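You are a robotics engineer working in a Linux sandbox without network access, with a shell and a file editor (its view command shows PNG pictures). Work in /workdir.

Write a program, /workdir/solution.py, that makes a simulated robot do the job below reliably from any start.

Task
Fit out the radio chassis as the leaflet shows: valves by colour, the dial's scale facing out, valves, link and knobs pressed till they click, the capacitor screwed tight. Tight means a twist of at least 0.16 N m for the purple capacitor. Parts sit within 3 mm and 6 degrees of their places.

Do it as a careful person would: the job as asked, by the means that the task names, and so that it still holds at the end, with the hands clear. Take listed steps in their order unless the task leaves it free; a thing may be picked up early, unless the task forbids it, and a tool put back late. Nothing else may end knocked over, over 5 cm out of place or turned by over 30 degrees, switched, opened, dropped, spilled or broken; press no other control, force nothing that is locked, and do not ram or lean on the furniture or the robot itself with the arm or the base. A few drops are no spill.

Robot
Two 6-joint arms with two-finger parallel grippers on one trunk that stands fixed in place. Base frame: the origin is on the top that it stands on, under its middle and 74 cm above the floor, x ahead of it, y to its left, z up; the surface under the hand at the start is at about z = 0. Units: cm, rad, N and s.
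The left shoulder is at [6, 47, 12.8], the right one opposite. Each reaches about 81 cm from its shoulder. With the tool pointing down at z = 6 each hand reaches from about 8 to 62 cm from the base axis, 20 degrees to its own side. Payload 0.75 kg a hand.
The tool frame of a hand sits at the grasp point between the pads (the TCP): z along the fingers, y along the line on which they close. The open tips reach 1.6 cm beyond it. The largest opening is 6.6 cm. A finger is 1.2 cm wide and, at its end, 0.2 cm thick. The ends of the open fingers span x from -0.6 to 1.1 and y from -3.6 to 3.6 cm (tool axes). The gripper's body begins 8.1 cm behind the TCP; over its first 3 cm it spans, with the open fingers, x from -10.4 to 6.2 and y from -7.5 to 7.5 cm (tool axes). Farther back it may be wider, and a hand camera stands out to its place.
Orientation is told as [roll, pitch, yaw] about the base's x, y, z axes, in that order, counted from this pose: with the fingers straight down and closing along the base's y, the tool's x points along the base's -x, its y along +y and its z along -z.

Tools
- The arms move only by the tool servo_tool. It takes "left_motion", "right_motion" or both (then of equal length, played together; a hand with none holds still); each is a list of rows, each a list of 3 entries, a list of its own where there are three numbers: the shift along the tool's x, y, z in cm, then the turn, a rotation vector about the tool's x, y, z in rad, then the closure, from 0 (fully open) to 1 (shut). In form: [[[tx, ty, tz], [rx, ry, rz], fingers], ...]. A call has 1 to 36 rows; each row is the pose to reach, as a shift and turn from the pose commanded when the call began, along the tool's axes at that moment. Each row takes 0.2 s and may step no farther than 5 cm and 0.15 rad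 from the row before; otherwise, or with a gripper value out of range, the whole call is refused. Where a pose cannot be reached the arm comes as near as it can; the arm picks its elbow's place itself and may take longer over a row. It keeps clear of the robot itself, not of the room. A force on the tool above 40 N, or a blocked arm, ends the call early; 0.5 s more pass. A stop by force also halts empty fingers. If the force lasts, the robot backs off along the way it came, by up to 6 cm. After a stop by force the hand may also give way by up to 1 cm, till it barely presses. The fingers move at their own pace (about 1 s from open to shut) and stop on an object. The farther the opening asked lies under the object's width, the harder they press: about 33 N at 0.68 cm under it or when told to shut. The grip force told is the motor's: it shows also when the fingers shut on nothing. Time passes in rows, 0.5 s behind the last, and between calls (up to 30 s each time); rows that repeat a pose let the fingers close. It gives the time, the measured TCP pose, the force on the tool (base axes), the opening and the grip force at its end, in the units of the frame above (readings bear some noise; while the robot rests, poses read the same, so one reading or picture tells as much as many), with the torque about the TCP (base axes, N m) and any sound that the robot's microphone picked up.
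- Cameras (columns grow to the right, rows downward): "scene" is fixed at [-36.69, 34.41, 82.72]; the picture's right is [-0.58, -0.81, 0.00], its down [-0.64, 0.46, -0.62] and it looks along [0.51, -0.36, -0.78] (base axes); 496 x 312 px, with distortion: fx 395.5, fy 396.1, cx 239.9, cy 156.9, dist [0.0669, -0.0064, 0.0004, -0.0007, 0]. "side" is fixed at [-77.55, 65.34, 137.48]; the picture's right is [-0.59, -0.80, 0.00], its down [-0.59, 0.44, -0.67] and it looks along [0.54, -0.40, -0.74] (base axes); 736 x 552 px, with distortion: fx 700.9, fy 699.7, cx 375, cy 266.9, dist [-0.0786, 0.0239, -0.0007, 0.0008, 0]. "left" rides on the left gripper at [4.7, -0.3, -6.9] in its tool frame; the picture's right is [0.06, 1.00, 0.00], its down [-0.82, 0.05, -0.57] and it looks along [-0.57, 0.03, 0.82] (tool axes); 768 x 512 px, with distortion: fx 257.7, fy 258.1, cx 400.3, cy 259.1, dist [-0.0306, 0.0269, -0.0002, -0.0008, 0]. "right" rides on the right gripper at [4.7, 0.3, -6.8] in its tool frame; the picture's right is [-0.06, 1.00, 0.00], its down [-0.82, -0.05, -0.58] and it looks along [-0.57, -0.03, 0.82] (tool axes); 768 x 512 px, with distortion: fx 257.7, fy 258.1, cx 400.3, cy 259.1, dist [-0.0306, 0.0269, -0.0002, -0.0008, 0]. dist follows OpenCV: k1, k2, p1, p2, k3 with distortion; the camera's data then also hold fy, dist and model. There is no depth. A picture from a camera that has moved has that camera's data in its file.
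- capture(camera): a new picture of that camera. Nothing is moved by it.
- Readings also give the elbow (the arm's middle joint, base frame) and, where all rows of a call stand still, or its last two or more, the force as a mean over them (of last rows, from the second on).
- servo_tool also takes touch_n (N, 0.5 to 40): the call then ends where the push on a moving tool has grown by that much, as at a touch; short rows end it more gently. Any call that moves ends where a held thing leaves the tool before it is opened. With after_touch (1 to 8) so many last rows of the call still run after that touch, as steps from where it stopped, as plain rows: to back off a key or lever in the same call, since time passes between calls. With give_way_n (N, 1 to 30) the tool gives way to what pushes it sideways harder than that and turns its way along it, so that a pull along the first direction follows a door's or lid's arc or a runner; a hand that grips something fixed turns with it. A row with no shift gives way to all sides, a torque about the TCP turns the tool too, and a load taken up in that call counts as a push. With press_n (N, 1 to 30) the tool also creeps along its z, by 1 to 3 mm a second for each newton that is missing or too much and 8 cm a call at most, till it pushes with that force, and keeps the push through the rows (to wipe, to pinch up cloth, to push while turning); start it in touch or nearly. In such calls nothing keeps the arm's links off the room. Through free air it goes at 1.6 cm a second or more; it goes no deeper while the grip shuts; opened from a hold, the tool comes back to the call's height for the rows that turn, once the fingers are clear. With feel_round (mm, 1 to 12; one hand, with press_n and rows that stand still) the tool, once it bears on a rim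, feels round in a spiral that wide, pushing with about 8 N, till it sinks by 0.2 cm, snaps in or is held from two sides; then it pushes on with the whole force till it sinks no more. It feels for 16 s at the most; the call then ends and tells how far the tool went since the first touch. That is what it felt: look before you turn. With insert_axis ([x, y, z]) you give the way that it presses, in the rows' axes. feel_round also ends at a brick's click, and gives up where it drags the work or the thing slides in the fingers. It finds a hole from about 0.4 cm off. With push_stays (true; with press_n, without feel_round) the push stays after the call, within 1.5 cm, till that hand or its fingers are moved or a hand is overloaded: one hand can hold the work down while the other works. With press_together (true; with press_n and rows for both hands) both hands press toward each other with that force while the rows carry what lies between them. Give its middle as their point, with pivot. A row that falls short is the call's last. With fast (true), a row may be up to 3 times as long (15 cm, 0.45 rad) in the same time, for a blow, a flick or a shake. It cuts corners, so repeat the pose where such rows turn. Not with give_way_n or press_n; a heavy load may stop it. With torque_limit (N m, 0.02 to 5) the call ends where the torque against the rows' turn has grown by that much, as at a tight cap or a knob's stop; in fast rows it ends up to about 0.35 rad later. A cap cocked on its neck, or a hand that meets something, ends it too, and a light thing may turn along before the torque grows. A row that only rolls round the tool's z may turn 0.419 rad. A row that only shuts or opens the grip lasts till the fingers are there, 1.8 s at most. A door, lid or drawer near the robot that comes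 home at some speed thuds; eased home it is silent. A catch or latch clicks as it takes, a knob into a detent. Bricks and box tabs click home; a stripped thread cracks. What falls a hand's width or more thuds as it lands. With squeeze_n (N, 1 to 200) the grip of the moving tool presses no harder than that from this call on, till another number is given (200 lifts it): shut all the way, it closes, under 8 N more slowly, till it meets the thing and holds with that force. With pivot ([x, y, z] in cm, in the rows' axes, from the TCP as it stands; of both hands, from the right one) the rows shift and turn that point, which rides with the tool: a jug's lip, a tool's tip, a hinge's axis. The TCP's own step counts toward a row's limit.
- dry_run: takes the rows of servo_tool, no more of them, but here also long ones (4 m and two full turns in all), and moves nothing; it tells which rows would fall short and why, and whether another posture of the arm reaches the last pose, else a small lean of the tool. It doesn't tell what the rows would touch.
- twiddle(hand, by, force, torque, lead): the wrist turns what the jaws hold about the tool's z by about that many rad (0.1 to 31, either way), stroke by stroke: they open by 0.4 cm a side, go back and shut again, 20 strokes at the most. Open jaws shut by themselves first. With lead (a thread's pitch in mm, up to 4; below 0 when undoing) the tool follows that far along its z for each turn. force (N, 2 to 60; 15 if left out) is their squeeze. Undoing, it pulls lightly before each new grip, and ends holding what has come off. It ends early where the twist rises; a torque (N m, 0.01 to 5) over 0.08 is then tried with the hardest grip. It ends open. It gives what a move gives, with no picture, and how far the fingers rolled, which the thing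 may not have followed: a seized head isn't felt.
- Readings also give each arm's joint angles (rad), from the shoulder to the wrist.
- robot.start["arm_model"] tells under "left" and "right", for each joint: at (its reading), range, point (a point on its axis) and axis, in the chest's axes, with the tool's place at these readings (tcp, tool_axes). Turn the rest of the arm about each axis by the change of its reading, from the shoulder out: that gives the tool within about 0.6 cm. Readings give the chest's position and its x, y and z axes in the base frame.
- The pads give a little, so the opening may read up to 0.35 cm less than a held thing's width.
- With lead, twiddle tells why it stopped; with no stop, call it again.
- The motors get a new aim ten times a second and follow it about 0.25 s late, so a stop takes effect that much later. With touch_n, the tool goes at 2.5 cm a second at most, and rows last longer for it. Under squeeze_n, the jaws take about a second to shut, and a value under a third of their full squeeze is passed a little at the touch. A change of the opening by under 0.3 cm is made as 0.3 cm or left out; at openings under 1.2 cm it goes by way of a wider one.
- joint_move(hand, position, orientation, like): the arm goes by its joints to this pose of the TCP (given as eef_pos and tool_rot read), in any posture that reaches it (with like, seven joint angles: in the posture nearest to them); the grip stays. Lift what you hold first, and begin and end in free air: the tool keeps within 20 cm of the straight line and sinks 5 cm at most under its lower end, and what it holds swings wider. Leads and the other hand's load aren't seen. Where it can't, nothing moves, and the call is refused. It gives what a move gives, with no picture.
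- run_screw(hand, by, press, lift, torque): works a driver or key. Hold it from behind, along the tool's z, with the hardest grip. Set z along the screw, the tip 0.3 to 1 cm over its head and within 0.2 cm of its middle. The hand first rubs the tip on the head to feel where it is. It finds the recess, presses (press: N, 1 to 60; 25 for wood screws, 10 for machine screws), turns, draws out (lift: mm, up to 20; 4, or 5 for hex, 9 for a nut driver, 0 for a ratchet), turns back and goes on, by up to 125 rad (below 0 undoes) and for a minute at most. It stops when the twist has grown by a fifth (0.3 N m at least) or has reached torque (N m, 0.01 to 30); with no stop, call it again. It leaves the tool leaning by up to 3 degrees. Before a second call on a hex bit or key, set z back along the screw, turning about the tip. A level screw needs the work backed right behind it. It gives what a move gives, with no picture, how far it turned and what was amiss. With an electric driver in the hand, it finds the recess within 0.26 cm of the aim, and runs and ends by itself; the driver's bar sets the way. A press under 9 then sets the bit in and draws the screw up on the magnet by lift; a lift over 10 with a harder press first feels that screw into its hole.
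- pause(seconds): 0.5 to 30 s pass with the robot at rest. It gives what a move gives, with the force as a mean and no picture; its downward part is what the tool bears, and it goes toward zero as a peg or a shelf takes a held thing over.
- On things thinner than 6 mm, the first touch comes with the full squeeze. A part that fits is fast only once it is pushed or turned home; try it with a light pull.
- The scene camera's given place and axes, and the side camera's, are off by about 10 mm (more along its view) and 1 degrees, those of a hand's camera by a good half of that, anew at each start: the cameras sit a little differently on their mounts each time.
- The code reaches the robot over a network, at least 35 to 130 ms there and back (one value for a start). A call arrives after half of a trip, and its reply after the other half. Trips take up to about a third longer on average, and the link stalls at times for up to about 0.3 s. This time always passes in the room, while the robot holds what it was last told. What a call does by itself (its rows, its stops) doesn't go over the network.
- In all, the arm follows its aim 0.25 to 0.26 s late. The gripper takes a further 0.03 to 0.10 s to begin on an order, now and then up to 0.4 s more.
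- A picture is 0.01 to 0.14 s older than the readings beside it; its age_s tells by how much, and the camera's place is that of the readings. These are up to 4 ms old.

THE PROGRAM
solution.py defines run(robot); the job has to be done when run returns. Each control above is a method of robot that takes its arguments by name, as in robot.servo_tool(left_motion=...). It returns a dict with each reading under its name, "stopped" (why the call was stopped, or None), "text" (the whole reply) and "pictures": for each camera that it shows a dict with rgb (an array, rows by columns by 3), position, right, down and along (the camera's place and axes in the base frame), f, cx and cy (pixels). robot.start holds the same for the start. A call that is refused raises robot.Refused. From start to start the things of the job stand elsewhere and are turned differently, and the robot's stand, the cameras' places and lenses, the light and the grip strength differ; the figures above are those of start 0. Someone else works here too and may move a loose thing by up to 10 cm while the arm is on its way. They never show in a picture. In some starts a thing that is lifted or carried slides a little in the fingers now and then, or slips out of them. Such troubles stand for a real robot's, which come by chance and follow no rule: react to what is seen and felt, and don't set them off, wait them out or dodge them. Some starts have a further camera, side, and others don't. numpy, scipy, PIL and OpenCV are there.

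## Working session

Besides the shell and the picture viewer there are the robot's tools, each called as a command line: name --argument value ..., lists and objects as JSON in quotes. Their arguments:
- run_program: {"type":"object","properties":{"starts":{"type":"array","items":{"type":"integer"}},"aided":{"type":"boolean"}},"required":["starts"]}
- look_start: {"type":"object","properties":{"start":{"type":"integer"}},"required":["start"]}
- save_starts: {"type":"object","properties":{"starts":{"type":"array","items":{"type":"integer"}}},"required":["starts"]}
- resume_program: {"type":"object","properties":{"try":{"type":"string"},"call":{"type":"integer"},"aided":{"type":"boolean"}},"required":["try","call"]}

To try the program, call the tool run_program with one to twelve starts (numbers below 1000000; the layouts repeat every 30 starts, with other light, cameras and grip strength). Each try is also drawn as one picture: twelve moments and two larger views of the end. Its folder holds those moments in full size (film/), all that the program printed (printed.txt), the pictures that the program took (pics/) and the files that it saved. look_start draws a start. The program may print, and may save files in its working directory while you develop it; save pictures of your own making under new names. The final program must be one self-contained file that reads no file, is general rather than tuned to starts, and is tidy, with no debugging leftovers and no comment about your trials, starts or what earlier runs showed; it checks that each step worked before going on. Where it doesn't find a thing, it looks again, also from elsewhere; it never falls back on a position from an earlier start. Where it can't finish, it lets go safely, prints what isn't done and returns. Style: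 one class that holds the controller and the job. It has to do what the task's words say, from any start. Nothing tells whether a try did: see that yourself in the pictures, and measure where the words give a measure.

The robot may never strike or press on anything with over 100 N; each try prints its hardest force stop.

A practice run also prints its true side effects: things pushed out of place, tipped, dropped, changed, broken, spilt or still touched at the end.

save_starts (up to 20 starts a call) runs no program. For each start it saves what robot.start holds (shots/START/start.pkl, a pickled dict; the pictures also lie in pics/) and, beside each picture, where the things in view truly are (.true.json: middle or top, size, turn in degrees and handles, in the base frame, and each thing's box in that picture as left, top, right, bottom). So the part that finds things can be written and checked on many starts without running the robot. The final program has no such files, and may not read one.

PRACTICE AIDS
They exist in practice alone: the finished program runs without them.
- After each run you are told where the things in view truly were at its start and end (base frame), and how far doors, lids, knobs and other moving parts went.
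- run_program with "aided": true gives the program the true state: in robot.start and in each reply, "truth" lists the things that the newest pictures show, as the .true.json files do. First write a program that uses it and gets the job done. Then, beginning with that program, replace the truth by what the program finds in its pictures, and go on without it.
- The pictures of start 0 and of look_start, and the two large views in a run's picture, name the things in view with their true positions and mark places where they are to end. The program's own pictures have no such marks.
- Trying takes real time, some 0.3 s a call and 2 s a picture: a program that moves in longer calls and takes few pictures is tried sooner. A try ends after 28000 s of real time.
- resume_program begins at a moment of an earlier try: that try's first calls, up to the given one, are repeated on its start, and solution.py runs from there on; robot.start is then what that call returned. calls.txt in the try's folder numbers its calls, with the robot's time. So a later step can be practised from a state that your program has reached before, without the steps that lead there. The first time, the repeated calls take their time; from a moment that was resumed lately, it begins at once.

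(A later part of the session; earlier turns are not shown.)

```bash
cd /workdir; cat dev/src/8find.py dev/src/3w_look.py
```

```text
    def refer(self, picture):
        """Lets the arm go by the chassis as this picture shows it, until it next travels."""
        guess = picture.pose
        picture.clear = picture.clear.copy()
        for part in self.parts:
            pose = self.where(picture.arm) @ picture.arm.held if part is picture.arm.part else part.pose
            corners = apply(inverse(guess) @ pose, part_points(part.name) * (1.15, 1.15, 1))
            if corners[:, 2].min() > 0.5:
                cv2.fillConvexPoly(picture.clear, cv2.convexHull(pixels(picture, corners).astype(np.int32)), 0)
        seen = self.sight_chassis(picture, 1.9)
        picture.arm.local = picture.pose @ inverse(guess) @ picture.arm.local
        picture.clear = self.finger_mask(picture, picture.gap)
        return seen

    def survey(self, arm, round_=0):
        """Pictures of an arm's side of the table; each round looks from elsewhere."""
        self.make_room(arm)
        pictures = []
        for x, y in ((27, 30), (22, 41), (15, 27), (6, 25)):
            yaw, higher = arm.side * (0, -0.6, 0.5)[round_ % 3], 2 * (round_ % 3)
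            with contextlib.suppress(Trouble):
                self.travel(arm, self.base @ tool((x + higher, arm.side * (y - higher), 22 + higher), yaw, -0.2))
                pictures.append(self.snap(arm))
        return pictures

    def area(self, xs, ys):
        return np.array([xs, ys]) + self.base[:2, 3:]

    def missing(self, name):
        return sum(step_name == name for step_name, _ in STEPS) - sum(part.name == name for part in self.parts)

    def vacant(self, name, pose):
        """Whether a part could be at pose, given all that is known to be elsewhere."""
        middle = apply(pose, KINDS[name].height / 2 * UP)
        return distances(middle[None, None], self.solids()[1:]).min() > 0.4 * KINDS[name].width

    def seek(self, pictures, name):
        """Adds the missing parts of a kind that the pictures show."""
        paint, height, foot = SIGNS[name]
        yaws = {"can": np.arange(6) * np.pi / 12, "dial": np.arange(96) * np.pi / 48}.get(name, [0])
        rests = [upright(0, 0, foot, yaw) for yaw in yaws]
        found = []
        for score, pose in search(pictures, name, rests, (paint, height), 0.33, self.area((-4, 45), (-56, 56))):
            views = [picture for picture in pictures if in_view(picture, name, pose) > 0.7]
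            if score > 0.12 and views and self.vacant(name, pose):
                pose, rating = max((relocate(picture, name, pose, 1.2) for picture in views), key=lambda each: each[1])
                if rating > 0.24:
                    found.append((min(score, 0.55) + rating, shifted(pose, (foot - pose[2, 3]) * UP)))
        for merit, pose in sorted(found, key=lambda each: -each[0]):
            if self.missing(name) and merit > 0.5 and self.vacant(name, pose):
                self.parts.append(SimpleNamespace(name=name, pose=pose, fitted=False))

    def seek_leaflet(self, pictures):
        rests = [upright(0, 0, 0, yaw) for yaw in np.arange(-0.5, 0.51, 0.04)]
        score, pose = next(search(pictures, "leaflet", rests, ("paper", 6), 1, self.area((28, 48), (-30, 30))))
        if score > 0.4:
            self.fixtures["leaflet"] = Solid(pose @ LEANING @ frame((0.5, 0, 0)), (1, 42, 30))

    def take_stock(self, pictures):
        if "leaflet" not in self.fixtures:
            self.seek_leaflet(pictures)
        for name in SIGNS:
            if self.missing(name):
                self.seek(pictures, name)
        for part in self.parts:
            if part.name == "dial" and "block" not in self.fixtures:
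                self.fixtures["block"] = Solid(shifted(part.pose, -part.pose[2, 3] * UP), (4.5, 14.5, 2))

    def get_ready(self):
        """Calibrates both arms and finds all parts, looking again while some are missing."""
        pictures = []
        for hand in ("right", "left"):
            self.learn_arm(self.arms[hand], hand == "right")
            pictures += self.survey(self.arms[hand])
        self.take_stock(pictures)
        for round_ in (1, 2):
            if any(map(self.missing, SIGNS)) or "leaflet" not in self.fixtures:
                self.take_stock([picture for arm in self.arms.values() for picture in self.survey(arm, round_)])

    def look_around(self, name, plan, round_):
        """Looks for a part that is missing, first on the side where it was last."""
        arms = sorted(self.arms.values(), key=lambda arm: plan is None or arm is not plan.arm)
        for arm in arms:
            if self.missing(name):
                self.take_stock(self.survey(arm, round_))

    def lose(self, part):
        self.parts = [other for other in self.parts if other is not part]
        return Lost(f"the {part.name} is not where it was")

    def sight_held(self, picture):
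        """Notes how the held part has moved in the fingers, and whether it is still there."""
        arm, here = picture.arm, self.where(picture.arm)
        name, kind, pose = arm.part.name, KINDS[arm.part.name], here @ arm.held
        if self.gap(arm) < 0.6 * kind.gap:
            raise Lost(f"the {name} has slipped out")
        slid = (here @ arm.taken - pose)[2, 3]
        pivot = frame(apply(here, PAD), spin((0, 0, heading(here))))
        shifts = grid(np.arange(-0.16, 0.17, 0.08), [0], np.arange(-2, 0.21, 0.06) + slid)
        spread = [0.1, 0.07, 0.1, 0.008, 0.015, 0.01 if kind.turns <= 4 else 1e-5]
        for tilts in ([0], np.arange(-0.4, 0.41, 0.08)):
            found, rating = locate(picture, name, pose, pivot, spread, shifts, grid([0], tilts, [0]), 0.08)
            if rating > SEEN:
                break
        if rating > 0.17:
            arm.held = inverse(here) @ found

    def is_home(self, arm, part):
        """Looks at a part that was let go. Where it plainly sits too high or askew, notes that."""
        picture, seat = self.snap(arm), part.pose
        self.refer(picture)
        shifts = grid(np.arange(-0.4, 0.41, 0.1), np.arange(-0.4, 0.41, 0.1), np.arange(-0.2, 3, 0.15))
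        spread = [0.1, 0.1, 0.1, 1e-5, 1e-5, 0.05 if KINDS[part.name].turns <= 4 else 1e-5]
        pose, rating = locate(picture, part.name, seat, seat, spread, shifts, margin=0.1)
        points = part_points(part.name)
        if rating < SEEN or abs(apply(pose, points) - apply(seat, points)).max() < 0.5:
            return True
        part.pose = pose
        return False



# A look is a thing's edges: outline rows, and for the face on either side its normal and its paint.
Look = namedtuple("Look", "rows normals colours least sharp")


def body(plan, profile, pose=np.eye(4), pitch=0.4):
    """The edges of a shape whose plan is scaled by a profile of (radius, height, paint of the next face)."""
    corners = apply(pose, [np.c_[radius * plan, np.full(len(plan), z)] for radius, z, _ in profile])
    ahead = np.roll(corners, -1, 1)
    normals = np.cross(ahead[:-1] - corners[1:], ahead[1:] - corners[:-1])
    normals /= np.linalg.norm(normals, axis=2, keepdims=True)
    found = []
    for i, k in np.ndindex(normals.shape[:2]):
        for end, faces in ((ahead[i, k], [(i, k), (i - 1, k)]), (corners[i + 1, k], [(i, k - 1), (i, k)])):
            length = np.linalg.norm(end - corners[i, k])
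            if length > 0.05 and faces[1][0] >= 0:
                sides, paints = [normals[face] for face in faces], [profile[j][2] for j, _ in faces]
                colours = [PAINTS.get(paint, (0, 0, 0)) for paint in paints]
                least = [2 if paint is None else 0.5 if paint in SHINY else -2 for paint in paints]
                sharp = paints[0] != paints[1] or sides[0] @ sides[1] < 0.5
                found += [(row, sides, colours, least, sharp)
                          for row in line(corners[i, k], end, max(1, int(length / pitch)))]
    return found


@functools.cache
def look_of(name):
    disc, square = circle((0, 0, 0), 1.005, 24)[:, :2], np.array([[1, 1], [-1, 1], [-1, -1], [1, -1]])
    if name == "can":
        found = (body(square, [(0, 0, None), (1.52, 0, "metal"), (1.52, 5.79, "metal"), (0, 5.79, None)])
                 + body(disc[::2], [(1, 5.93, "metal"), (0.41, 5.93, "brass"), (0, 5.93, None)]))
    elif name == "dial":
        found = body(square * (2.75, 6), [(0, -0.23, "scale"), (1, -0.23, "strip"), (1, 0.23, "back"), (0, 0.23, None)],
                     frame((0, 0, 2.75), spin((0, np.pi / 2, 0))))
        found = [edge for edge in found if 1.5 < edge[0][2] < 5.4 or edge[0][2] > 5.4 and abs(edge[0][1]) < 5.2]
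        found += [edge for edge in body(square * (0.23, 5.25), [(1, 5.4, None), (1, 5.5, "strip"), (0, 5.5, None)], pitch=0.05)
                  if edge[0][2] > 5.49 and abs(edge[0][1]) > 5.24]
    elif name == "leaflet":
        found = body(square * (15, 21), [(0, -0.1, None), (1, -0.1, None), (1, 0, "paper"), (0, 0, None)],
                     LEANING @ frame((0, 0, 15), spin((0, -np.pi / 2, 0))), 1.5)
    elif name in VALVES:
        top, bulge = KINDS[name].height, KINDS[name].width > 3.2
        found = body(disc, [(0, 1.26, None), (1.47, 1.26, name), (1.47, 3.04, None)], pitch=0.19)
        for radius, low, high, paint in ((0.99, 4.08, 4.09, "mica"), (0.64, 4.08, top - 1.48, "anode"),
                                         (0.97, top - 1.48, top - 1.47, "mica")):
            found += body(disc[::2] * 1.02, [(0, low, None), (radius, low, paint), (radius, high, None)], pitch=0.5)
        cap = [(0, top - 0.65), (0.89, top - 0.65), (0.75, top - 0.35), (0.4, top - 0.15), (0, top - 0.1)]
        glass = ([(1.71, 0.717 * top), (1.09, top - 1.32), (1.09, top - 0.45), (0.88, top - 0.06)] if bulge
                 else [(1.39, top - 0.47), (1.03, top - 0.22)])
        for profile in (cap, [(1.32, 3.04), *glass, (0, top)]):
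            found += body(disc, [(*corner, None) for corner in profile], pitch=0.8)
    else:
        found = body(disc, PROFILES[name])
    return Look(*map(np.array, zip(*found)))


def shown(look, eye):
    """For each edge that shows from eye, which of its two faces are turned that way."""
    faces = ((eye - look.rows[:, :3])[:, None] * look.normals).sum(2) > 0
    return faces & ((faces[:, 0] != faces[:, 1]) | look.sharp)[:, None]


def unlike(picture, points, colours):
    """How far the picture is from the given colours at points in the camera's axes; shade counts less than hue."""
    off = sample(picture.logs, pixels(picture, points)) - colours
    shade = off.mean(-1)
    return 0.5 * (((off ** 2).sum(-1) - 3 * shade ** 2) / 0.25 ** 2 + (shade / 0.55) ** 2)


def probes(picture, rows, into, shifts):
    """Outline points in the camera's axes for each shift, which of them are in view, and a pixel's step to their left."""
    points = apply(into, rows[:, :3])
    left = np.cross(rows[:, 3:6] @ into[:3, :3].T, points)
    left *= points[:, 2:] / picture.focal[0] / np.linalg.norm(left, axis=1, keepdims=True)
    points = points + (shifts @ picture.pose[:3, :3])[:, None]
    return points, sample(picture.clear, pixels(picture, points)) * (points[..., 2] > 1), left


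def match(picture, name, pose, shifts, depth=3):
    """For each shift of pose: how well the paints end at the outline, summed, and the count of its points in view."""
    look, into = look_of(name), inverse(picture.pose) @ pose
    row, side = np.nonzero(shown(look, inverse(into)[:3, 3]) & (look.normals @ pose[2, :3] > look.least))
    points, seen, left = probes(picture, look.rows[row], into, shifts)
    inward, colours = depth * left * (1 - 2 * side)[:, None], np.float32(look.colours[row, side])
    inside, outside = unlike(picture, points + inward, colours), unlike(picture, points - inward, colours)
    return (np.exp(-np.minimum(inside, outside)) * np.tanh(2 * (outside - inside)) * seen).sum(1), seen.sum(1)


def contrast(picture, name, pose, shifts):
    """For each shift of pose: how crisp an edge the picture has along the outline, whatever its colours."""
    look, into = look_of(name), inverse(picture.pose) @ pose
    points, seen, left = probes(picture, look.rows[shown(look, inverse(into)[:3, 3]).any(1)], into, shifts)
    at = pixels(picture, points)
    across = pixels(picture, points + 1.5 * left) - at
    steps = [np.linalg.norm(sample(picture.logs, at + way) - sample(picture.logs, at - way), axis=2)
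             for way in (across, across[..., ::-1] * (1, -1))]
    return ((steps[0] - steps[1]) / (steps[0] + steps[1] + 0.12) * seen).sum(1), seen.sum(1)


def search(pictures, name, rests, key, pitch, area):
    """Tries a look in each of its rests all over an area, wherever the paint of key shows at the height of key.

    Yields the best matches in turn."""
    xs, ys = (np.arange(low, high, pitch) for low, high in area)
    places = grid(xs, ys, [0])

    def widened(values, by):
        return cv2.dilate(values.reshape(len(xs), -1), np.ones((by, by))).ravel()

    hope = np.zeros(len(places))
    for picture in pictures:
        at = apply(inverse(picture.pose), places + key[1] * UP)
        hope += (unlike(picture, at, np.float32(PAINTS[key[0]])) < 0.7) * sample(picture.clear, pixels(picture, at))
    hopeful = np.flatnonzero(widened(hope, 5))
    tiles = places[hopeful, :2] // (16 * pitch) @ (1, 1000)
    total, count = np.zeros((2, len(rests), len(places)), np.float32)
    for picture, (k, rest) in itertools.product(pictures, enumerate(rests)):
        gain = np.zeros(len(places), np.float32)
        for tile in np.unique(tiles[np.linalg.norm(places[hopeful, :2] - picture.pose[:2, 3], axis=1) < 36]):
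            some = hopeful[tiles == tile]
            middle = places[some].mean(0)
            gain[some], points = match(picture, name, shifted(rest, middle), places[some] - middle, 2 + 4 * pitch)
            count[k, some] += points
        total[k] += widened(gain, 3) if pitch < 0.5 else gain
    scores = total / (count + 30) * (count > 0)
    for _ in range(8):
        k, best = np.unravel_index(scores.argmax(), scores.shape)
        yield scores[k, best], shifted(rests[k], places[best])
        scores[:, np.linalg.norm(places - places[best], axis=1) < 2.7] = 0


def in_view(picture, name, pose):
    """What share of a part lies in the free field of a picture."""
    points = apply(inverse(picture.pose) @ pose, part_points(name))
    return (sample(picture.clear, pixels(picture, points)) * (points[:, 2] > 1)).mean()


def rate(picture, name, pose, shifts=np.zeros((1, 3))):
    """For each shift of pose: how well a look matches the picture, from 0 to 1."""
    gain, count = np.add(match(picture, name, pose, shifts), np.multiply(2, contrast(picture, name, pose, shifts)))
    return gain / (count + 24)


def strip_outline(eye):
    """The rim of the red strip along the dial's top, counted from its middle."""
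    corners, rows = np.array([[1, 1], [-1, 1], [-1, -1], [1, -1]]) * (0.237, 5.25), []
    for start, end in zip(corners, np.roll(corners, -1, 0)):
        side = start[0] == end[0]
        z = -0.45 * (side and eye[0] / start[0] > 1)
        rows.append(line((*start, z), (*end, z), 30 if side else 12, (1, 1, 1), 1 if side else 0.1))
    return np.vstack(rows)


def locate_dial(picture, pose):
    """Fits the dial's strip from several starts, since seen edgewise only its ends tell how it lies."""
    red = np.maximum(picture.rgb[..., :1] - picture.rgb[..., 1:2], 0) + 15
    view = SimpleNamespace(**{**vars(picture), "rgb": np.repeat(red, 3, 2), "clear": picture.whole})
    strip = inverse(picture.pose) @ pose @ frame(5.5 * UP)
    wide, found = int(picture.focal[0] / np.linalg.norm(strip[:3, 3])), []
    for along, tilt in grid((0, -0.8, 0.8, -1.6, 1.6), (0, -0.15, 0.15)):
        start = strip @ step((0, along, 0, tilt, 0, 0))
        fit = fit_outline(view, strip_outline, lambda values: start @ step(values),
                          [0.2, 0.3, 0.18, 0.015, 0.004, 0.03], (wide, wide // 2, 10, 8, 6, 4, 3))
        found.append((fit.hits - 3 * abs(along) - 60 * abs(tilt), picture.pose @ start @ step(fit.values) @ frame(-5.5 * UP)))
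    return max(found, key=lambda each: each[0])[1]


def locate(picture, name, pose, pivot, spread, shifts, turns=((0, 0, 0),), margin=0.0):
    """Fits a look near pose or, if that is better by margin, near the best of some shifts and turns.

    These and spread are in pivot's axes. Gives the pose and its rating."""
    if name == "dial":
        pose = locate_dial(picture, pose)
        return pose, rate(picture, name, pose)[0]
    look = look_of(name)

    def posed(values):
        return pivot @ step(values) @ inverse(pivot) @ pose

    def fitted(start):
        fit = fit_outline(picture, lambda eye: look.rows[shown(look, eye).any(1)],
                          lambda values: inverse(picture.pose) @ posed(start + values), spread, (5, 4, 3, 2))
        return posed(start + fit.values), rate(picture, name, posed(start + fit.values))[0]

    coarse = np.array([rate(picture, name, posed((0, 0, 0, *turn)), shifts @ pivot[:3, :3].T) for turn in turns])
    turn, shift = np.unravel_index(coarse.argmax(), coarse.shape)
    near, far = fitted(np.zeros(6)), fitted(np.r_[shifts[shift], turns[turn]])
    return far if far[1] > near[1] + margin else near


def relocate(picture, name, pose, reach):
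    """Seeks a part that stands or lies within reach of pose. Gives its pose and its rating."""
    round_ = KINDS[name].turns > 4 and pose[2, 2] > 0.9
    for pitch, yaw in ((reach / 9, 0.09), (0.06, 0.03)):
        steps = np.arange(-9, 10) * pitch
        pivot = frame(apply(pose, KINDS[name].height / 2 * UP), spin((0, 0, heading(pose))))
        pose, rating = locate(picture, name, pose, pivot, [0.3, 0.3, 0.12, 1e-5, 1e-5, 1e-5 if round_ else 0.05],
                              grid(steps, steps, [0]), grid([0], [0], [0] if round_ else np.arange(-2, 3) * yaw))
    return pose, rating
```

```bash
cd /workdir; cat dev/src/3vis.py; cat dev/aid.py; cat dev/solution_log.py; cat dev/ed.py; cat dev/pl.py; cat dev/dat.py
```

```text
# Outlines are rows of: point (3), direction (3), colour step from right to left (3), weight.

def edges(points, directions, colour=None, weight=1.0):
    rows = np.empty((len(points), 10))
    rows[:, :3], rows[:, 3:6], rows[:, 9] = points, directions, weight
    rows[:, 6:9] = np.nan if colour is None else colour
    return rows


def circle(centre, radius, count, colour=None, weight=1.0):
    angle = np.arange(count) * 2 * np.pi / count
    out = np.c_[np.cos(angle), np.sin(angle), 0 * angle]
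    return edges(np.asarray(centre) + radius * out, np.cross(UP, out), colour, weight)


def line(start, end, count, colour=None, weight=1.0):
    start, way = np.asarray(start, float), np.subtract(end, start)
    along = (np.arange(count)[:, None] + 1) / (count + 1)
    return edges(start + along * way, way / np.linalg.norm(way), colour, weight)


def chassis_outline(eye):
    rows = []
    for name, place in SOCKETS.items():
        ring = circle((*place, DECK + 0.2), 2.35, 48, RING_STEPS[name], 0.3 if name == "yellow" else 1)
        ring[:, 2] -= 0.2 * (((ring[:, :2] - place) * (eye[:2] - ring[:, :2])).sum(1) > 0)
        top = ring[:, :3] + (eye - ring[:, :3]) * 1.4 / (eye[2] - DECK)
        rows.append(ring[np.linalg.norm(top[:, :2] - place, axis=1) > 1.65])
    rows.append(circle((*STUD, DECK + 0.2), 1.19, 24, (-1.2, -1.5, -1.7)))
    rows += [circle((*place, DECK + 0.25), 0.73, 10, (-0.25, -0.45, -1.0), 0.3) for place in SPINDLES]
    return np.vstack(rows)


def finger_outline(gap):
    rows = []
    for side in (1, -1):
        corners = ((FINGER + (0, gap / 2, 0)) * (1, side, 1))[::side]
        for start, end in zip(corners, corners[1:]):
            rows.append(line(start, end, 4 + int(3 * np.linalg.norm(end - start)), (-1.3, -1.2, -1.1)))
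    return np.vstack(rows)


def develop(shot):
    """A picture without lens distortion, ready for measuring."""
    focal = np.array([shot["f"], shot.get("fy", shot["f"])])
    centre = np.array([shot["cx"], shot["cy"]])
    matrix = np.array([[focal[0], 0, centre[0]], [0, focal[1], centre[1]], [0, 0, 1]])
    height, width = shot["rgb"].shape[:2]
    across, down = cv2.initUndistortRectifyMap(matrix, np.array(shot.get("dist", [0] * 5), float), None,
                                               matrix, (width, height), cv2.CV_32FC1)
    rgb = cv2.remap(np.ascontiguousarray(shot["rgb"]), across, down, cv2.INTER_CUBIC)
    left, _, right = np.linalg.svd(np.array([shot["right"], shot["down"], shot["along"]]).T)
    clear = (across > 2) & (across < width - 3) & (down > 2) & (down < height - 3)
    rgb = cv2.GaussianBlur(rgb.astype(np.float32), (0, 0), 0.7)
    logs = np.log(rgb + 8) - WOOD.astype(np.float32)
    wood = logs[clear & (logs.std(2) < 0.1) & (abs(logs[..., 1]) < 0.7)]
    return SimpleNamespace(rgb=rgb, logs=logs - wood.sum(0) / np.float32(len(wood) + 10000), focal=focal, centre=centre,
                           clear=clear.astype(np.uint8), told=frame(shot["position"], left @ right))


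def pixels(picture, points):
    """Where points given in the camera's axes lie in its picture."""
    return points[..., :2] / np.maximum(points[..., 2:], 0.3) * picture.focal + picture.centre


def sample(image, where):
    flat = np.clip(where, -9, 4000).astype(np.float32).reshape(-1, 2)
    padded = np.concatenate([flat, np.zeros((-len(flat) % 1024 + 1024, 2), np.float32)]).reshape(-1, 1024, 2)
    values = cv2.remap(image, padded, None, cv2.INTER_LINEAR).reshape(-1, *image.shape[2:])
    return values[:len(flat)].reshape(*where.shape[:-1], *image.shape[2:])


def find_edges(picture, pose, rows, reach):
    """Seeks each outline point across its edge. pose leads into the camera's axes."""
    at = pixels(picture, apply(pose, rows[:, :3]))
    along = pixels(picture, apply(pose, rows[:, :3] + 0.01 * rows[:, 3:6])) - at
    along /= np.linalg.norm(along, axis=1, keepdims=True) + 1e-12
    across = np.c_[along[:, 1], -along[:, 0]]
    offsets = np.arange(-reach - 2, reach + 2.01, 0.5)
    probes = at[:, None] + offsets[:, None] * across[:, None]
    values = sum(sample(picture.rgb, probes + k * along[:, None]) for k in (-1, 0, 1)) / 3
    logs, luma = np.log(values + 8), values @ LUMA
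    slope = (luma[:, 5:-3] - luma[:, 3:-5]) * np.sign(luma[:, 8:] - luma[:, :-8])
    wanted = rows[:, None, 6:9]
    miss = np.linalg.norm(logs[:, 8:] - logs[:, :-8] - wanted, axis=2) / np.linalg.norm(wanted, axis=2)
    near = np.exp(-0.5 * (offsets[4:-4] / reach) ** 2)
    merit = slope * np.clip(2 * (0.85 - np.nan_to_num(miss)), 0, 1) * near
    merit = merit[:, 1:-1] * (slope[:, 1:-1] >= slope[:, 2:]) * (slope[:, 1:-1] >= slope[:, :-2])
    index, best = np.arange(len(rows)), merit.argmax(1)
    before, peak, after = (slope[index, best + k] for k in range(3))
    fine = np.clip(0.5 * (before - after) / np.minimum(before - 2 * peak + after, -1e-6), -1, 1)
    found = at + (offsets[best + 5] + 0.5 * fine)[:, None] * across
    seen = sample(picture.clear, at) > 0
    return found, across, seen, seen & (merit[index, best] > 2.0) & (sample(picture.clear, found) > 0)


def fit_outline(picture, outline, pose_of, spread, reaches=(6, 4, 3, 2, 2)):
    """Fits the parameters of pose_of (thing to camera), each expected within its spread of zero."""
    spread = np.asarray(spread, float)
    values = np.zeros(len(spread))
    for reach in reaches:
        rows = outline(inverse(pose_of(values))[:3, 3])
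        found, across, seen, good = find_edges(picture, pose_of(values), rows, reach)

        def misses(at):
            return ((pixels(picture, apply(pose_of(at), rows[:, :3])) - found) * across).sum(1)

        slopes = np.array([misses(values + 1e-4 * e) - misses(values) for e in np.eye(len(values))]).T / 1e-4
        for _ in range(6):
            miss = misses(values)
            weight = good * rows[:, 9] / (1 + (miss / max(reach / 4, 0.6)) ** 2) ** 2
            information = slopes.T @ (weight[:, None] * slopes)
            values = values - np.linalg.solve(information + np.diag(spread ** -2),
                                              slopes.T @ (weight * miss) + values / spread ** 2)
    hits = good & (abs(misses(values)) < 1)
    return SimpleNamespace(values=values, information=information, hits=int(hits.sum()),
                           share=hits.sum() / max(seen.sum(), 1))


"""development harness: logs everything; the truth can stand in for perception"""
import sys,time,traceback; sys.path.insert(0,'/workdir/dev')
from radio import *; import radio; from rec import say; import pickle
NAMES={'coil can':'can','capacitor':'capacitor','link':'link','shield':'shield','dial plate':'dial','knob':'knob',**{c+' radio':c for c in VALVES}}
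def name_of(t): return next((v for k,v in NAMES.items() if k in t['name']),None)
def pose_of(t,y0): return upright(t['centre'][0]-19,t['centre'][1]-y0,t['foot_top_z'][0],np.radians(t['yaw']+90))
def yaw_of(T): return np.arctan2(-T[0,1],T[1,1])
def wrap(a,p): return (a+p/2)%p-p/2
class Log(RadioFitter):
    def __init__(s,robot):
        s.n=0; s.truth=robot.start.get('truth',[]); s.shot=None; s.t=0; super().__init__(robot)
    @property
    def y0(s): return round(-s.base[1,3]/5)*5
    def call(s,name,**k):
        rep=super().call(name,**k); s.n+=1; s.t=rep.get('time',s.t)
        if name=='capture': s.truth=rep.get('truth',[]); s.shot=rep['pictures'][k['camera']]
        elif name!='dry_run':
            if rep.get('stopped'): say('   STOP',s.n,rep['stopped'][:150])
            if rep.get('heard'): say('   HEARD',s.n,rep['heard'])
        return rep
    def snap(s,arm):
        p=super().snap(arm); p.truth=s.truth; p.n=s.n; p.shot=s.shot; return p
    def keep(s,p,tag,**k):
        d=dict(tag=tag,n=p.n,shot={**p.shot,'rgb':cv2.imencode('.png',p.shot['rgb'][...,::-1])[1]},pose=p.pose,cam=s.camera(p.arm),gap=p.gap,hand=p.arm.hand,truth=p.truth,y0=s.y0,base=s.base,
               parts=[(q.name,q.pose,q.fitted) for q in s.parts],local=p.arm.local,held=p.arm.held if p.arm.part else None,holding=p.arm.part and p.arm.part.name,fixtures={k:tuple(f) for k,f in s.fixtures.items()},**k)
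        with open('data.pkl','ab') as f: pickle.dump(d,f)
    def true(s,name,at,truth=None):
        c=[t for t in (s.truth if truth is None else truth) if name_of(t)==name]
        return min(c,key=lambda t:np.linalg.norm((pose_of(t,s.y0)-at)[:3,3])) if c else None
    def survey(s,arm,*a,**k):
        P=super().survey(arm,*a,**k)
        for p in P: s.keep(p,'survey')
        return P
    def choose(s,name,seat):
        t=time.process_time(); p=super().choose(name,seat)
        say(f"PLAN {name} {'' if p.final else 'relay '}{p.arm.hand} lean {np.arcsin(-p.grasp[2,0]):.2f} yaw {np.degrees(yaw_of(p.pick@p.grasp)):.0f}/{np.degrees(yaw_of(p.seat@p.grasp)):.0f} cost {p.cost:.1f} from",p.pick[:3,3],f'call {s.n} t {s.t:.0f} cpu {time.process_time()-t:.1f}/{time.process_time():.0f}'); return p
    def refer(s,p):
        g=p.pose; ok=super().refer(p); T=s.where(p.arm)
        say('   refer',ok and f'{p.fit.hits} {p.fit.share:.2f}','shift',(p.pose@inverse(g)@T-T)[:3,3],'rot',six(p.pose@inverse(g))[3:]*57); return ok
    def seat(s,arm,foot,spring,firmly):
        ok=super().seat(arm,foot,spring,firmly); say('   seat',ok,(s.where(arm)@arm.held-foot)[:3,3],'force',s.state[arm.hand+'_contact_force']); return ok
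    def press(s,arm,foot,force):
        r=super().press(arm,foot,force); say('      press',force,(s.where(arm)@arm.held-foot)[:3,3],s.state[arm.hand+'_contact_force']); return r
    def screw(s,arm):
        s.twists=[]; super().screw(arm); say('   twists',s.twists[-22:])
    def command(s,arm,aims,**o):
        r=super().command(arm,aims,**o)
        if hasattr(s,'twists'): s.twists.append(r[arm.hand+'_moment'][2])
        return r
    def sink(s,arm,foot,h):
        ok=super().sink(arm,foot,h); say('      sink',ok,'to',round(h,2),'off',(s.where(arm)@arm.held-foot)[:2,3],'z',round(s.foot_height(arm),2)); return ok
    def slot_in(s,arm,foot):
        ok=super().slot_in(arm,foot); p=s.snap(arm); t=s.true('dial',foot); s.keep(p,'slot',name='dial',guess=s.where(arm)@arm.held)
        say('      slot',ok,(s.where(arm)@arm.held-foot)[:3,3],t and (t['centre'],t['foot_top_z'],t['tilt'])); return ok
    def fit(s,name,place):
        for a in s.arms.values(): a.picture.shot=None
        if s.skip: s.skip-=1; return
        A={h:{k:v for k,v in vars(a).items() if k not in('picture','sightings')} for h,a in s.arms.items()}
        with open('state.pkl','ab') as f: pickle.dump((s.n,s.step,dict(arms=A,base=s.base,parts=s.parts,fixtures={k:tuple(f) for k,f in s.fixtures.items()})),f)
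        say('STEP',s.step,name,'call',s.n); s.step+=1
        if s.step<=s.last: super().fit(name,place)
    skip=step=0; last=99; resume=None
    def get_ready(s):
        if not s.resume: return super().get_ready()
        with open(f'/workdir/runs/{s.resume[0]}/state.pkl','rb') as f:
            while True:
                n,step,d=pickle.load(f)
                if n>=s.resume[1]: break
        s.n=n; s.skip=s.step=step; s.base=d['base']; s.parts=d['parts']; s.fixtures={k:Solid(*x) for k,x in d['fixtures'].items()}
        for h,a in d['arms'].items(): s.arms[h]=SimpleNamespace(**a,sightings=[]); s.snap(s.arms[h])
    def new_arm(s,hand): return None if s.resume else super().new_arm(hand)
    def let_go(s,plan):
        say('TROUBLE',s.n,repr(sys.exc_info()[1]),'gap',s.gap(plan.arm)); super().let_go(plan)
    def work(s):
        try: super().work()
        except Exception: say(traceback.format_exc()); raise
        say('END t',s.t,'calls',s.n,'cpu',time.process_time(),'fitted',sum(p.fitted for p in s.parts))
    def diff(s,name,pose,truth=None,T=None):
        t=s.true(name,pose,truth)
        if t is None: return ''
        q=pose_of(t,s.y0); d=(q-pose)[:3,3]; k=KINDS[name]
        return f"true-est {d if T is None else d@T[:3,:3]}"+(f" dyaw {np.degrees(wrap(yaw_of(q)-yaw_of(pose),2*np.pi/k.turns)):.1f}" if k.turns<5 else '')+f" tilt {t['tilt']}"
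    def take_stock(s,pictures):
        old=list(s.parts); t=time.process_time(); super().take_stock(pictures); T=[t for p in pictures for t in p.truth]
        for p in s.parts:
            if not any(p is q for q in old): say('   found',p.name,p.pose[:3,3],s.diff(p.name,p.pose,T))
        say('STOCK missing',[n for n in SIGNS if s.missing(n)],list(s.fixtures),'cpu',round(time.process_time()-t,1))
    def take(s,plan):
        real=radio.relocate
        def spy(p,name,pose,reach):
            q,r=real(p,name,pose,reach); s.keep(p,'close' if reach>1 else 'low',name=name,guess=pose)
            say('   look',p.n,reach,f'{r:.2f}','shift',(q-pose)[:3,3],s.diff(name,q)); return q,r
        radio.relocate=spy
        try: super().take(plan)
        finally: radio.relocate=real
    def sight_held(s,p):
        arm=p.arm; T=s.where(arm); now=T@arm.held; over=hasattr(p,'fit'); name=arm.part.name
        s.keep(p,'over' if over else 'held',name=name,guess=now); super().sight_held(p); new=T@arm.held
        say('   held',p.n,'over' if over else 'free',f'{rate(p,name,new)[0]:.2f}','shift',(new-now)[:3,3],'lean',np.degrees(six(T@arm.held@inverse(T@arm.taken))[3:]@T[:3,:3]).round(1),s.diff(name,new),'gap',s.gap(arm))
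    def is_home(s,arm,part):
        g=part.pose; ok=super().is_home(arm,part); p=arm.picture; s.keep(p,'home',name=part.name,guess=g)
        say('   HOME',part.name,ok,f'{rate(p,part.name,part.pose)[0]:.2f}',(part.pose-g)[:3,3],s.diff(part.name,g)); return ok
    def look_around(s,name,plan,count):
        say('LOOK',name,count,repr(sys.exc_info()[1])); super().look_around(name,plan,count)
import sys; sys.path.insert(0,'/workdir/dev')
from aid import *
def run(robot): Log(robot).work()
import subprocess
def sub(f,a,b,n=1):
    import glob; f=glob.glob(f'/workdir/dev/src/{f}*')[0]
    s=open(f).read(); assert s.count(a)>=1,(f,a); assert n==0 or s.count(a)==n,(s.count(a),a); open(f,'w').write(s.replace(a,b))
def cut(f,a,b,new=''):
    import glob; f=glob.glob(f'/workdir/dev/src/{f}*')[0]
    s=open(f).read(); i=s.index(a); j=s.index(b,i+1) if b else len(s); open(f,'w').write(s[:i]+new+s[j:])
import atexit; atexit.register(lambda:subprocess.run(['python','/workdir/dev/build.py']))
"""offline planner on all layouts"""
import sys,glob,json,pickle,time; sys.path.insert(0,'/workdir/dev')
from radio import *; import radio; from aid import name_of,pose_of,yaw_of
np.set_printoptions(suppress=True,precision=2,linewidth=200)
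def truth(n):
    d={}
    for f in glob.glob(f'/workdir/shots/{n%30}/pics/*.true.json'):
        for t in json.load(open(f))['things']: d[(t['name'],tuple(t['centre']))]=t
    return list(d.values())
class P(RadioFitter):
    def passes(s,arm,path): return True
    def where(s,arm): return arm.now
    def joints(s,arm): return s.angles_for(arm,arm.now)
    def park(s,arm): arm.now=s.base@tool((24,arm.side*44,24))
def make(n,y0=None,seed=None):
    s=P(SimpleNamespace(start=pickle.load(open(f'/workdir/shots/{n%30}/start.pkl','rb')))); T=truth(n)
    if y0 is None: y0=next((t['centre'][1] for t in T if 'chassis' in t['name']),None)
    if y0 is None: y0=Y0[n%30]
    s.y0=y0; s.base=frame((-19,-y0,0))
    for a in s.arms.values():
        if seed is not None: r=np.random.default_rng(seed+n); a.errors=r.normal(size=12)*np.array([0.02, 0.012, 0.012, 0.04, 0.03, 0.07, 0.004, 0.004, 0.004, 0.6, 0.6, 0.15])*.7
        s.park(a); a.picture=develop(s.robot.start['pictures'][a.hand]); a.picture.whole=a.picture.clear; a.picture.arm=a
    for t in T:
        if name_of(t) and all(np.linalg.norm((p.pose-pose_of(t,y0))[:3,3])>1 for p in s.parts): s.parts.append(SimpleNamespace(name=name_of(t),pose=pose_of(t,y0),fitted=False))
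        if 'dial plate' in t['name']: p=pose_of(t,y0); p[2,3]=0; s.fixtures['block']=Solid(p,(4.5,14.5,2))
        if 'leaflet' in t['name']: s.fixtures['leaflet']=Solid(pose_of(t,y0)@frame((-9.65,0,0))@LEANING@frame((0.5,0,0)),(1,42,30))
    return s
Y0={5:0,11:0,15:5,18:0,20:0,21:0,23:10,25:0,26:0,28:0,29:5}
if __name__=='__main__':
    for n in range(30):
        T=truth(n); b=[t for t in T if 'valve block' in t['name']]
        print(n,[t['centre'][:2] for t in T if 'chassis' in t['name']],b and (b[0]['centre'][:2],b[0]['yaw']),[(name_of(t)[:2],*[round(x) for x in t['centre'][:2]]) for t in T if name_of(t) in (*VALVES,'link')])
import sys,glob,pickle; sys.path.insert(0,'/workdir/dev')
from radio import *; import radio; from aid import name_of,pose_of,yaw_of,wrap; from mont import mont
np.set_printoptions(suppress=True,precision=2,linewidth=200)
def raw(run):
    with open(f'/workdir/runs/{run}/data.pkl','rb') as f:
        while True:
            try: yield pickle.load(f)
            except EOFError: return
class F(RadioFitter):
    def __init__(s): pass
    def camera(s,arm): return arm.cam
def pic(d,run=''):
    p=develop({**d['shot'],'rgb':cv2.imdecode(d['shot']['rgb'],1)[...,::-1]}); vars(p).update({k:v for k,v in d.items() if k!='shot'})
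    p.run=run; p.whole=p.clear; p.arm=SimpleNamespace(cam=d['cam'],hand=d['hand'],sightings=[]); p.clear=F().finger_mask(p,p.gap); p.angles=None; return p
def data(runs,want=lambda d:True):
    for run in sorted(r.split('/')[-1] for g in runs.split(',') for r in glob.glob(f'/workdir/runs/{g}*')):
        try:
            for d in raw(run+'/'[:0]):
                if want(d): yield pic(d,run)
        except FileNotFoundError: pass
def show(p,X,half=70,k=2.5,rows=None,pose=None,gam=.8,text=None,col=(0,255,0)):
    u=pixels(p,apply(inverse(p.pose),X)); M=np.array([[-k,0,k*(half+u[0])],[0,-k,k*(half+u[1])]])
    o=cv2.warpAffine(p.rgb,M,(int(2*half*k),)*2,flags=cv2.INTER_CUBIC); o=np.ascontiguousarray((255*(np.clip(o,0,255)/255)**gam).astype(np.uint8)[...,::-1])
    if rows is not None:
        for q in pixels(p,apply(inverse(p.pose)@(np.eye(4) if pose is None else pose),rows[:,:3])):
            x,y=(M@[*q,1]).round().astype(int)
            if 0<=x<o.shape[1]-1 and 0<=y<o.shape[0]-1: o[y:y+(1+(k>1.6)),x:x+(1+(k>1.6))]=col
    if text: cv2.putText(o,text,(3,13),0,0.45,(0,255,255),1)
    return o
```

```bash
cd /workdir; sed -n '/STEP 10/,$p' runs/018_start33/say.txt | head -130 | cut -c1-200
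```

```text
STEP 10 dial call 499
PLAN dial right lean 0.55 yaw 77/90 cost 3.8 from [ -2.9  -32.64   0.6 ] call 502 t 748 cpu 0.2/55
   look 505 1.2 0.57 shift [-0.22  0.1   0.11] true-est [ 0.22 -0.06 -0.11] dyaw -0.0 tilt 0
   look 508 0.45 0.26 shift [-0.21 -0.75  0.18] true-est [ 0.43  0.69 -0.29] dyaw 0.0 tilt 0
   held 514 free 0.18 shift [ 0.05  0.01 -0.1 ] lean [-0.1  0.  -0.1] true-est [ 0.39  0.78 -0.23] dyaw -0.0 tilt 0 gap 0.27
   refer 27 0.59 shift [-0.04 -0.15  0.04] rot [0.04 0.06 0.01]
   held 516 over 0.25 shift [-0.02  0.91  0.3 ] lean [-0.5  7.8 -0.7] true-est [ 0.02 -0.08 -0.63] dyaw -0.5 tilt 0 gap 0.27
   refer 42 0.82 shift [ 0.06 -0.08  0.03] rot [ 0.01 -0.04  0.06]
   held 519 over 0.31 shift [-0.02  0.04 -0.32] lean [0.  7.5 0. ] true-est [ 0.11 -0.33 -1.13] dyaw 0.1 tilt 8 gap 0.27
      sink True to 6.9 off [-0.08 -0.02] z 6.8
      press 8 [-0.05 -0.02  1.33] [-0.6, 7.5, 11.7]
      press 4 [-0.08 -0.04  1.32] [0.1, 5.7, 7.8]
      slot False [-0.08 -0.04  1.32] ([12.4, 17.8, 8.2], [4.2, 12.1], 12)
   refer 44 0.83 shift [ 0.02 -0.02 -0.09] rot [0.02 0.08 0.13]
   held 532 over 0.23 shift [-0.01  0.83  0.24] lean [-0.6  7.3 -0.8] true-est [ 0.08 -0.88 -1.33] dyaw -1.0 tilt 12 gap 0.27
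   refer 43 0.83 shift [-0.01 -0.02  0.04] rot [0.12 0.03 0.17]
   held 537 over 0.34 shift [-0.02  0.86  0.33] lean [-0.4 -1.9 -0.4] true-est [ 0.06 -1.77 -2.  ] dyaw -0.7 tilt 15 gap 0.27
   refer 44 0.76 shift [-0.    0.07  0.02] rot [0.14 0.02 0.17]
   held 539 over 0.28 shift [-0.03  0.78  0.21] lean [-0.8 -1.7 -1. ] true-est [ 0.13 -1.89 -1.8 ] dyaw -1.7 tilt 19 gap 0.3
   refer 45 0.76 shift [-0.03  0.08 -0.12] rot [ 0.27  0.15 -0.76]
   held 544 over 0.39 shift [-0.01  0.07  0.16] lean [-0.9 -1.5 -1.2] true-est [ 0.14 -1.93 -2.27] dyaw -1.4 tilt 31 gap 0.3
      sink False to 6.9 off [-0.02  0.03] z 8.28
      slot False [-0.02  0.33  4.08] ([12.5, 15.9, 11.2], [5.1, 17.3], 44)
   refer 45 0.76 shift [-0.05 -0.03  0.06] rot [ 0.19  0.01 -0.16]
   held 556 over 0.40 shift [ 0.13 -0.03  0.16] lean [ 0.2 -1.2  0.5] true-est [-0.   -1.81 -2.61] dyaw 1.4 tilt 41 gap 0.3
   refer 35 0.66 shift [ 0.05  0.04 -0.04] rot [-0.05 -0.01  0.02]
   held 561 over 0.35 shift [ 0.04 -1.44  0.41] lean [ 0.4 -0.8  0.9] true-est [-0.02 -0.35 -3.02] dyaw 0.3 tilt 42 gap 0.27
   refer False shift [0. 0. 0.] rot [0. 0. 0.]
   held 566 free 0.34 shift [ 0.99 -0.03  0.09] lean [ 0.8 -0.9  1.6] true-est [-0.01 -0.54 -3.2 ] dyaw 1.9 tilt 42 gap 0.27
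   refer 29 0.55 shift [ 0.   -0.06 -0.02] rot [-0.1   0.    0.28]
   held 571 over 0.32 shift [-1.14  0.72  0.17] lean [-0.1 -0.9  0.1] true-est [ 0.07 -1.06 -3.27] dyaw 2.3 tilt 42 gap 0.3
      sink False to 6.9 off [0.22 0.05] z 8.35
      slot False [0.22 0.35 4.15] ([13.0, 16.8, 10.9], [4.5, 17.3], 52)
   refer 34 0.65 shift [0.02 0.02 0.01] rot [ 0.08  0.01 -0.02]
   held 583 over 0.32 shift [-0.14  0.02 -0.05] lean [-0.6 -1.1 -0.7] true-est [ 0.17 -1.16 -3.31] dyaw 2.5 tilt 43 gap 0.32
   refer 35 0.59 shift [ 0.    0.01 -0.04] rot [ 0.05  0.08 -0.04]
   held 588 over 0.34 shift [-0.08 -0.86 -0.02] lean [-0.9 -1.3 -1.3] true-est [ 0.19 -0.24 -3.2 ] dyaw 4.7 tilt 42 gap 0.35
   refer 34 0.59 shift [ 0.01  0.02 -0.04] rot [0.02 0.04 0.15]
   held 593 over 0.36 shift [ 0.28  0.01 -0.03] lean [ 0.2 -1.4  0.7] true-est [-0.02 -0.27 -3.13] dyaw 1.1 tilt 42 gap 0.27
   refer 35 0.60 shift [ 0.01 -0.03  0.06] rot [0.13 0.01 0.  ]
   held 598 over 0.36 shift [ 0.    0.07 -0.05] lean [ 0.2 -1.5  0.6] true-est [ 0.   -0.32 -3.2 ] dyaw 1.2 tilt 42 gap 0.27
      sink False to 6.9 off [0.21 0.29] z 7.79
      slot False [0.21 0.59 3.59] ([12.5, 17.9, 10.6], [4.2, 17.0], 52)
   refer 32 0.56 shift [-0.   -0.   -0.05] rot [ 0.07  0.06 -0.05]
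   held 610 over 0.39 shift [0.01 0.02 0.08] lean [ 0.1 -1.6  0.5] true-est [ 0.03 -0.28 -3.13] dyaw 1.0 tilt 42 gap 0.27
   refer 36 0.61 shift [0.05 0.   0.01] rot [ 0.09  0.02 -0.1 ]
   held 614 over 0.38 shift [-0.03  0.    0.  ] lean [ 0.1 -1.8  0.5] true-est [-0.04 -0.29 -3.16] dyaw 1.1 tilt 41 gap 0.27
      sink False to 6.9 off [-0.03  0.29] z 7.83
      slot False [-0.03  0.59  3.63] ([12.4, 17.5, 10.6], [4.2, 17.0], 51)
   refer 36 0.61 shift [-0.01 -0.01 -0.02] rot [-0.12  0.    0.32]
   held 620 over 0.40 shift [ 0.02 -0.04  0.04] lean [ 0.2 -2.1  0.6] true-est [ 0.01 -0.23 -3.14] dyaw 0.6 tilt 41 gap 0.27
   refer 34 0.60 shift [ 0.   -0.01 -0.04] rot [0.07 0.08 0.03]
   held 622 over 0.43 shift [0.02 0.05 0.03] lean [ 0.1 -2.2  0.5] true-est [-0.03 -0.23 -3.09] dyaw 1.1 tilt 41 gap 0.27
      sink False to 6.9 off [-0.09  0.38] z 7.82
      slot False [-0.09  0.68  3.62] ([12.4, 18.1, 10.6], [4.2, 17.0], 51)
   refer 32 0.56 shift [0.09 0.07 0.06] rot [ 0.23  0.01 -0.07]
   held 633 over 0.34 shift [0.09 0.21 0.01] lean [ 0.  -2.3  0.4] true-est [-0.34 -0.57 -3.16] dyaw 1.0 tilt 40 gap 0.27
   refer 44 0.73 shift [0.24 0.33 0.03] rot [ 0.04 -0.09 -0.16]
   held 638 over 0.06 shift [0. 0. 0.] lean [ 0.1 -2.3  0.4] true-est [-0.69 -1.02 -3.26] dyaw 2.2 tilt 41 gap 0.27
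   refer False shift [ 0.34  0.62 -0.05] rot [ 0.  0. -0.]
   held 643 free 0.01 shift [0. 0. 0.] lean [ 0.1 -2.2  0.6] true-est [-1.38 -1.9  -3.29] dyaw 6.6 tilt 41 gap 0.35
   STOP 644 stopped in row 1 (right hand): the arm was blocked; the commanded pose is now the measured one
   refer False shift [ 1.14  2.5  -0.58] rot [-0. -0. -0.]
   held 648 free 0.03 shift [0. 0. 0.] lean [-0.1 -1.9  0.8] true-est [-3.18 -4.79 -2.99] dyaw 10.3 tilt 42 gap 0.41
   STOP 649 stopped in row 3 (right hand): the arm was blocked; the commanded pose is now the measured one
      sink False to 6.9 off [-6.47 -5.05] z 15.01
      slot False [-6.47 -4.75 10.81] ([3.8, 11.1, 16.0], [9.7, 22.3], 48)
TROUBLE 660 Trouble('the dial does not go in') gap 0.27
      sink False to 0.89 off [0.32 0.86] z 4.07
LOOK dial 1 Trouble('the dial does not go in')
PLAN dial right lean 0.55 yaw 77/90 cost 3.8 from [ -3.33 -33.29   0.89] call 669 t 902 cpu 0.1/63
   look 672 1.2 0.52 shift [0.29 1.58 0.31] true-est [ 0.14 -0.7  -0.6 ] dyaw -0.7 tilt 7
   look 674 1.2 0.54 shift [-0.07 -0.17  0.12] true-est [ 0.21 -0.52 -0.72] dyaw -0.5 tilt 7
   look 678 0.45 0.27 shift [-0.32 -0.86  0.04] true-est [ 0.54  0.33 -0.76] dyaw -0.5 tilt 7
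   held 683 free 0.17 shift [0. 0. 0.] lean [0. 0. 0.] true-est [ 0.42  0.41 -0.79] dyaw 0.6 tilt 8 gap 0.27
   refer False shift [ 0.  0. -0.] rot [0. 0. 0.]
   held 685 free 0.25 shift [-0.04  0.87  0.22] lean [-0.7  7.8 -0.9] true-est [ 0.05 -0.02 -0.42] dyaw 0.0 tilt 1 gap 0.27
   refer False shift [ 0.  0. -0.] rot [0. 0. 0.]
   held 690 free 0.27 shift [ 0.02  0.02 -0.25] lean [-0.8  7.6 -1. ] true-est [ 0.08 -0.32 -0.65] dyaw -0.3 tilt 7 gap 0.27
      sink True to 6.9 off [-0.08  0.03] z 6.98
      press 8 [-0.45 -0.07  0.73] [-1.9, 1.7, 14.1]
      press 4 [-0.49 -0.07  0.75] [-1.9, 2.4, 8.6]
      slot True [-0.49 -0.07  0.75] ([12.0, 17.6, 7.6], [4.3, 11.0], 6)
   refer False shift [ 0.  0. -0.] rot [0. 0. 0.]
   HOME dial True 0.04 [0. 0. 0.] true-est [-2.6 -0.5  0. ] dyaw 6.0 tilt 54
STEP 11 knob call 709
PLAN knob right lean 0.20 yaw 90/60 cost 2.6 from [-11.4  -24.35   0.  ] call 711 t 946 cpu 1.8/67
   look 714 1.2 0.72 shift [-0.18  0.07 -0.01] true-est [ 0.18 -0.12  0.01] tilt 0
   look 717 0.45 0.58 shift [-0.02 -0.01  0.05] true-est [ 0.2  -0.11 -0.04] tilt 0
   held 721 free 0.54 shift [0.03 0.03 0.01] lean [ 0.  -0.4 -0. ] true-est [ 0.2  -0.09 -0.02] tilt 0 gap 2.75
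   refer False shift [ 0.  0. -0.] rot [0. 0. 0.]
   held 723 free 0.50 shift [-0.06  0.01 -0.1 ] lean [ 0. -1. -0.] true-est [ 0.07 -0.09 -0.06] tilt 1 gap 2.75
   refer False shift [ 0.  0. -0.] rot [0. 0. 0.]
   held 728 free 0.45 shift [0.11 0.02 0.09] lean [-0.  -1.3 -0. ] true-est [-0.02 -0.03  0.01] tilt 1 gap 2.75
      sink True to 5.2 off [0.05 0.11] z 5.43
      press 8 [-0.12 -0.31 -0.11] [-2.8, 0.9, 4.3]
      press 13 [-0.15 -0.38 -0.47] [-3.8, -1.7, 18.0]
      press 17 [-0.07 -0.27 -0.46] [-2.3, 0.3, 26.7]
      press 21 [-0.04 -0.24 -0.46] [-2.4, 1.1, 32.1]
      press 25 [-0.04 -0.23 -0.46] [-3.0, -0.3, 36.4]
      press 29 [-0.04 -0.23 -0.46] [-2.6, -1.8, 37.5]
      press 4 [-0.02 -0.21 -0.47] [-2.5, -1.0, 10.6]
   seat False [-0.02 -0.21 -0.47] force [-2.5, -1.0, 10.6]
   refer False shift [ 0.  0. -0.] rot [0. 0. 0.]
   held 739 free 0.40 shift [-0.02  0.03 -0.01] lean [-0.  -1.7  0. ] true-est [ 0.05 -0.05 -0.01] tilt 0 gap 2.75
   refer False shift [ 0.  0. -0.] rot [0. 0. 0.]
   held 744 free 0.42 shift [-0.    0.02  0.03] lean [-0.1 -2.1  0. ] true-est [ 0.05 -0.1  -0.06] tilt 0 gap 2.75
      sink True to 5.2 off [ 0.   -0.09] z 5.21
      press 8 [-0.15 -0.31 -0.36] [0.2, 1.9, 6.7]
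      press 13 [-0.09 -0.26 -0.41] [-0.3, 2.6, 20.5]
      press 17 [-0.04 -0.24 -0.43] [-0.3, 1.8, 26.8]
      press 21 [ 0.01 -0.2  -0.44] [-0.5, -3.0, 25.9]
      press 25 [ 0.01 -0.21 -0.45] [0.6, 3.8, 35.2]
      press 29 [ 0.01 -0.21 -0.45] [-0.8, -3.2, 35.6]
      press 4 [ 0.   -0.21 -0.45] [-1.6, -3.3, 9.8]
   seat False [ 0.   -0.21 -0.45] force [-1.6, -3.3, 9.8]
   refer False shift [ 0.  0. -0.] rot [0. 0. 0.]
   held 756 free 0.43 shift [-0.02 -0.    0.02] lean [-0.1 -2.5  0. ] true-est [ 0.04 -0.06 -0.05] tilt 1 gap 2.75
   refer False shift [ 0.  0. -0.] rot [0. 0. 0.]
   held 761 free 0.39 shift [ 0.02 -0.02  0.01] lean [-0.1 -2.8  0. ] true-est [ 0.04 -0.02 -0.08] tilt 1 gap 2.75
      sink True to 5.2 off [-0.01  0.07] z 5.21
      press 8 [-0.27 -0.28 -0.34] [0.4, 0.7, 7.4]
      press 13 [-0.11 -0.09 -0.36] [-0.9, -1.2, 19.0]
      press 17 [-0.08 -0.06 -0.37] [-0.7, 1.2, 24.5]
      press 21 [-0.09 -0.07 -0.38] [-1.1, 2.0, 28.7]
      press 25 [-0.1  -0.08 -0.4 ] [-0.2, 2.7, 33.6]
   STOP 771 stopped in row 2 (right hand): the force on the tool passed its limit at 44 N (the readings are from after the stop); the commanded pose is now the me
      press 29 [-0.1  -0.05 -0.4 ] [-0.4, 5.1, 1.6]
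      press 4 [-0.2  -0.   -0.37] [0.4, 6.2, 7.9]
   seat False [-0.2  -0.   -0.37] force [0.4, 6.2, 7.9]
```

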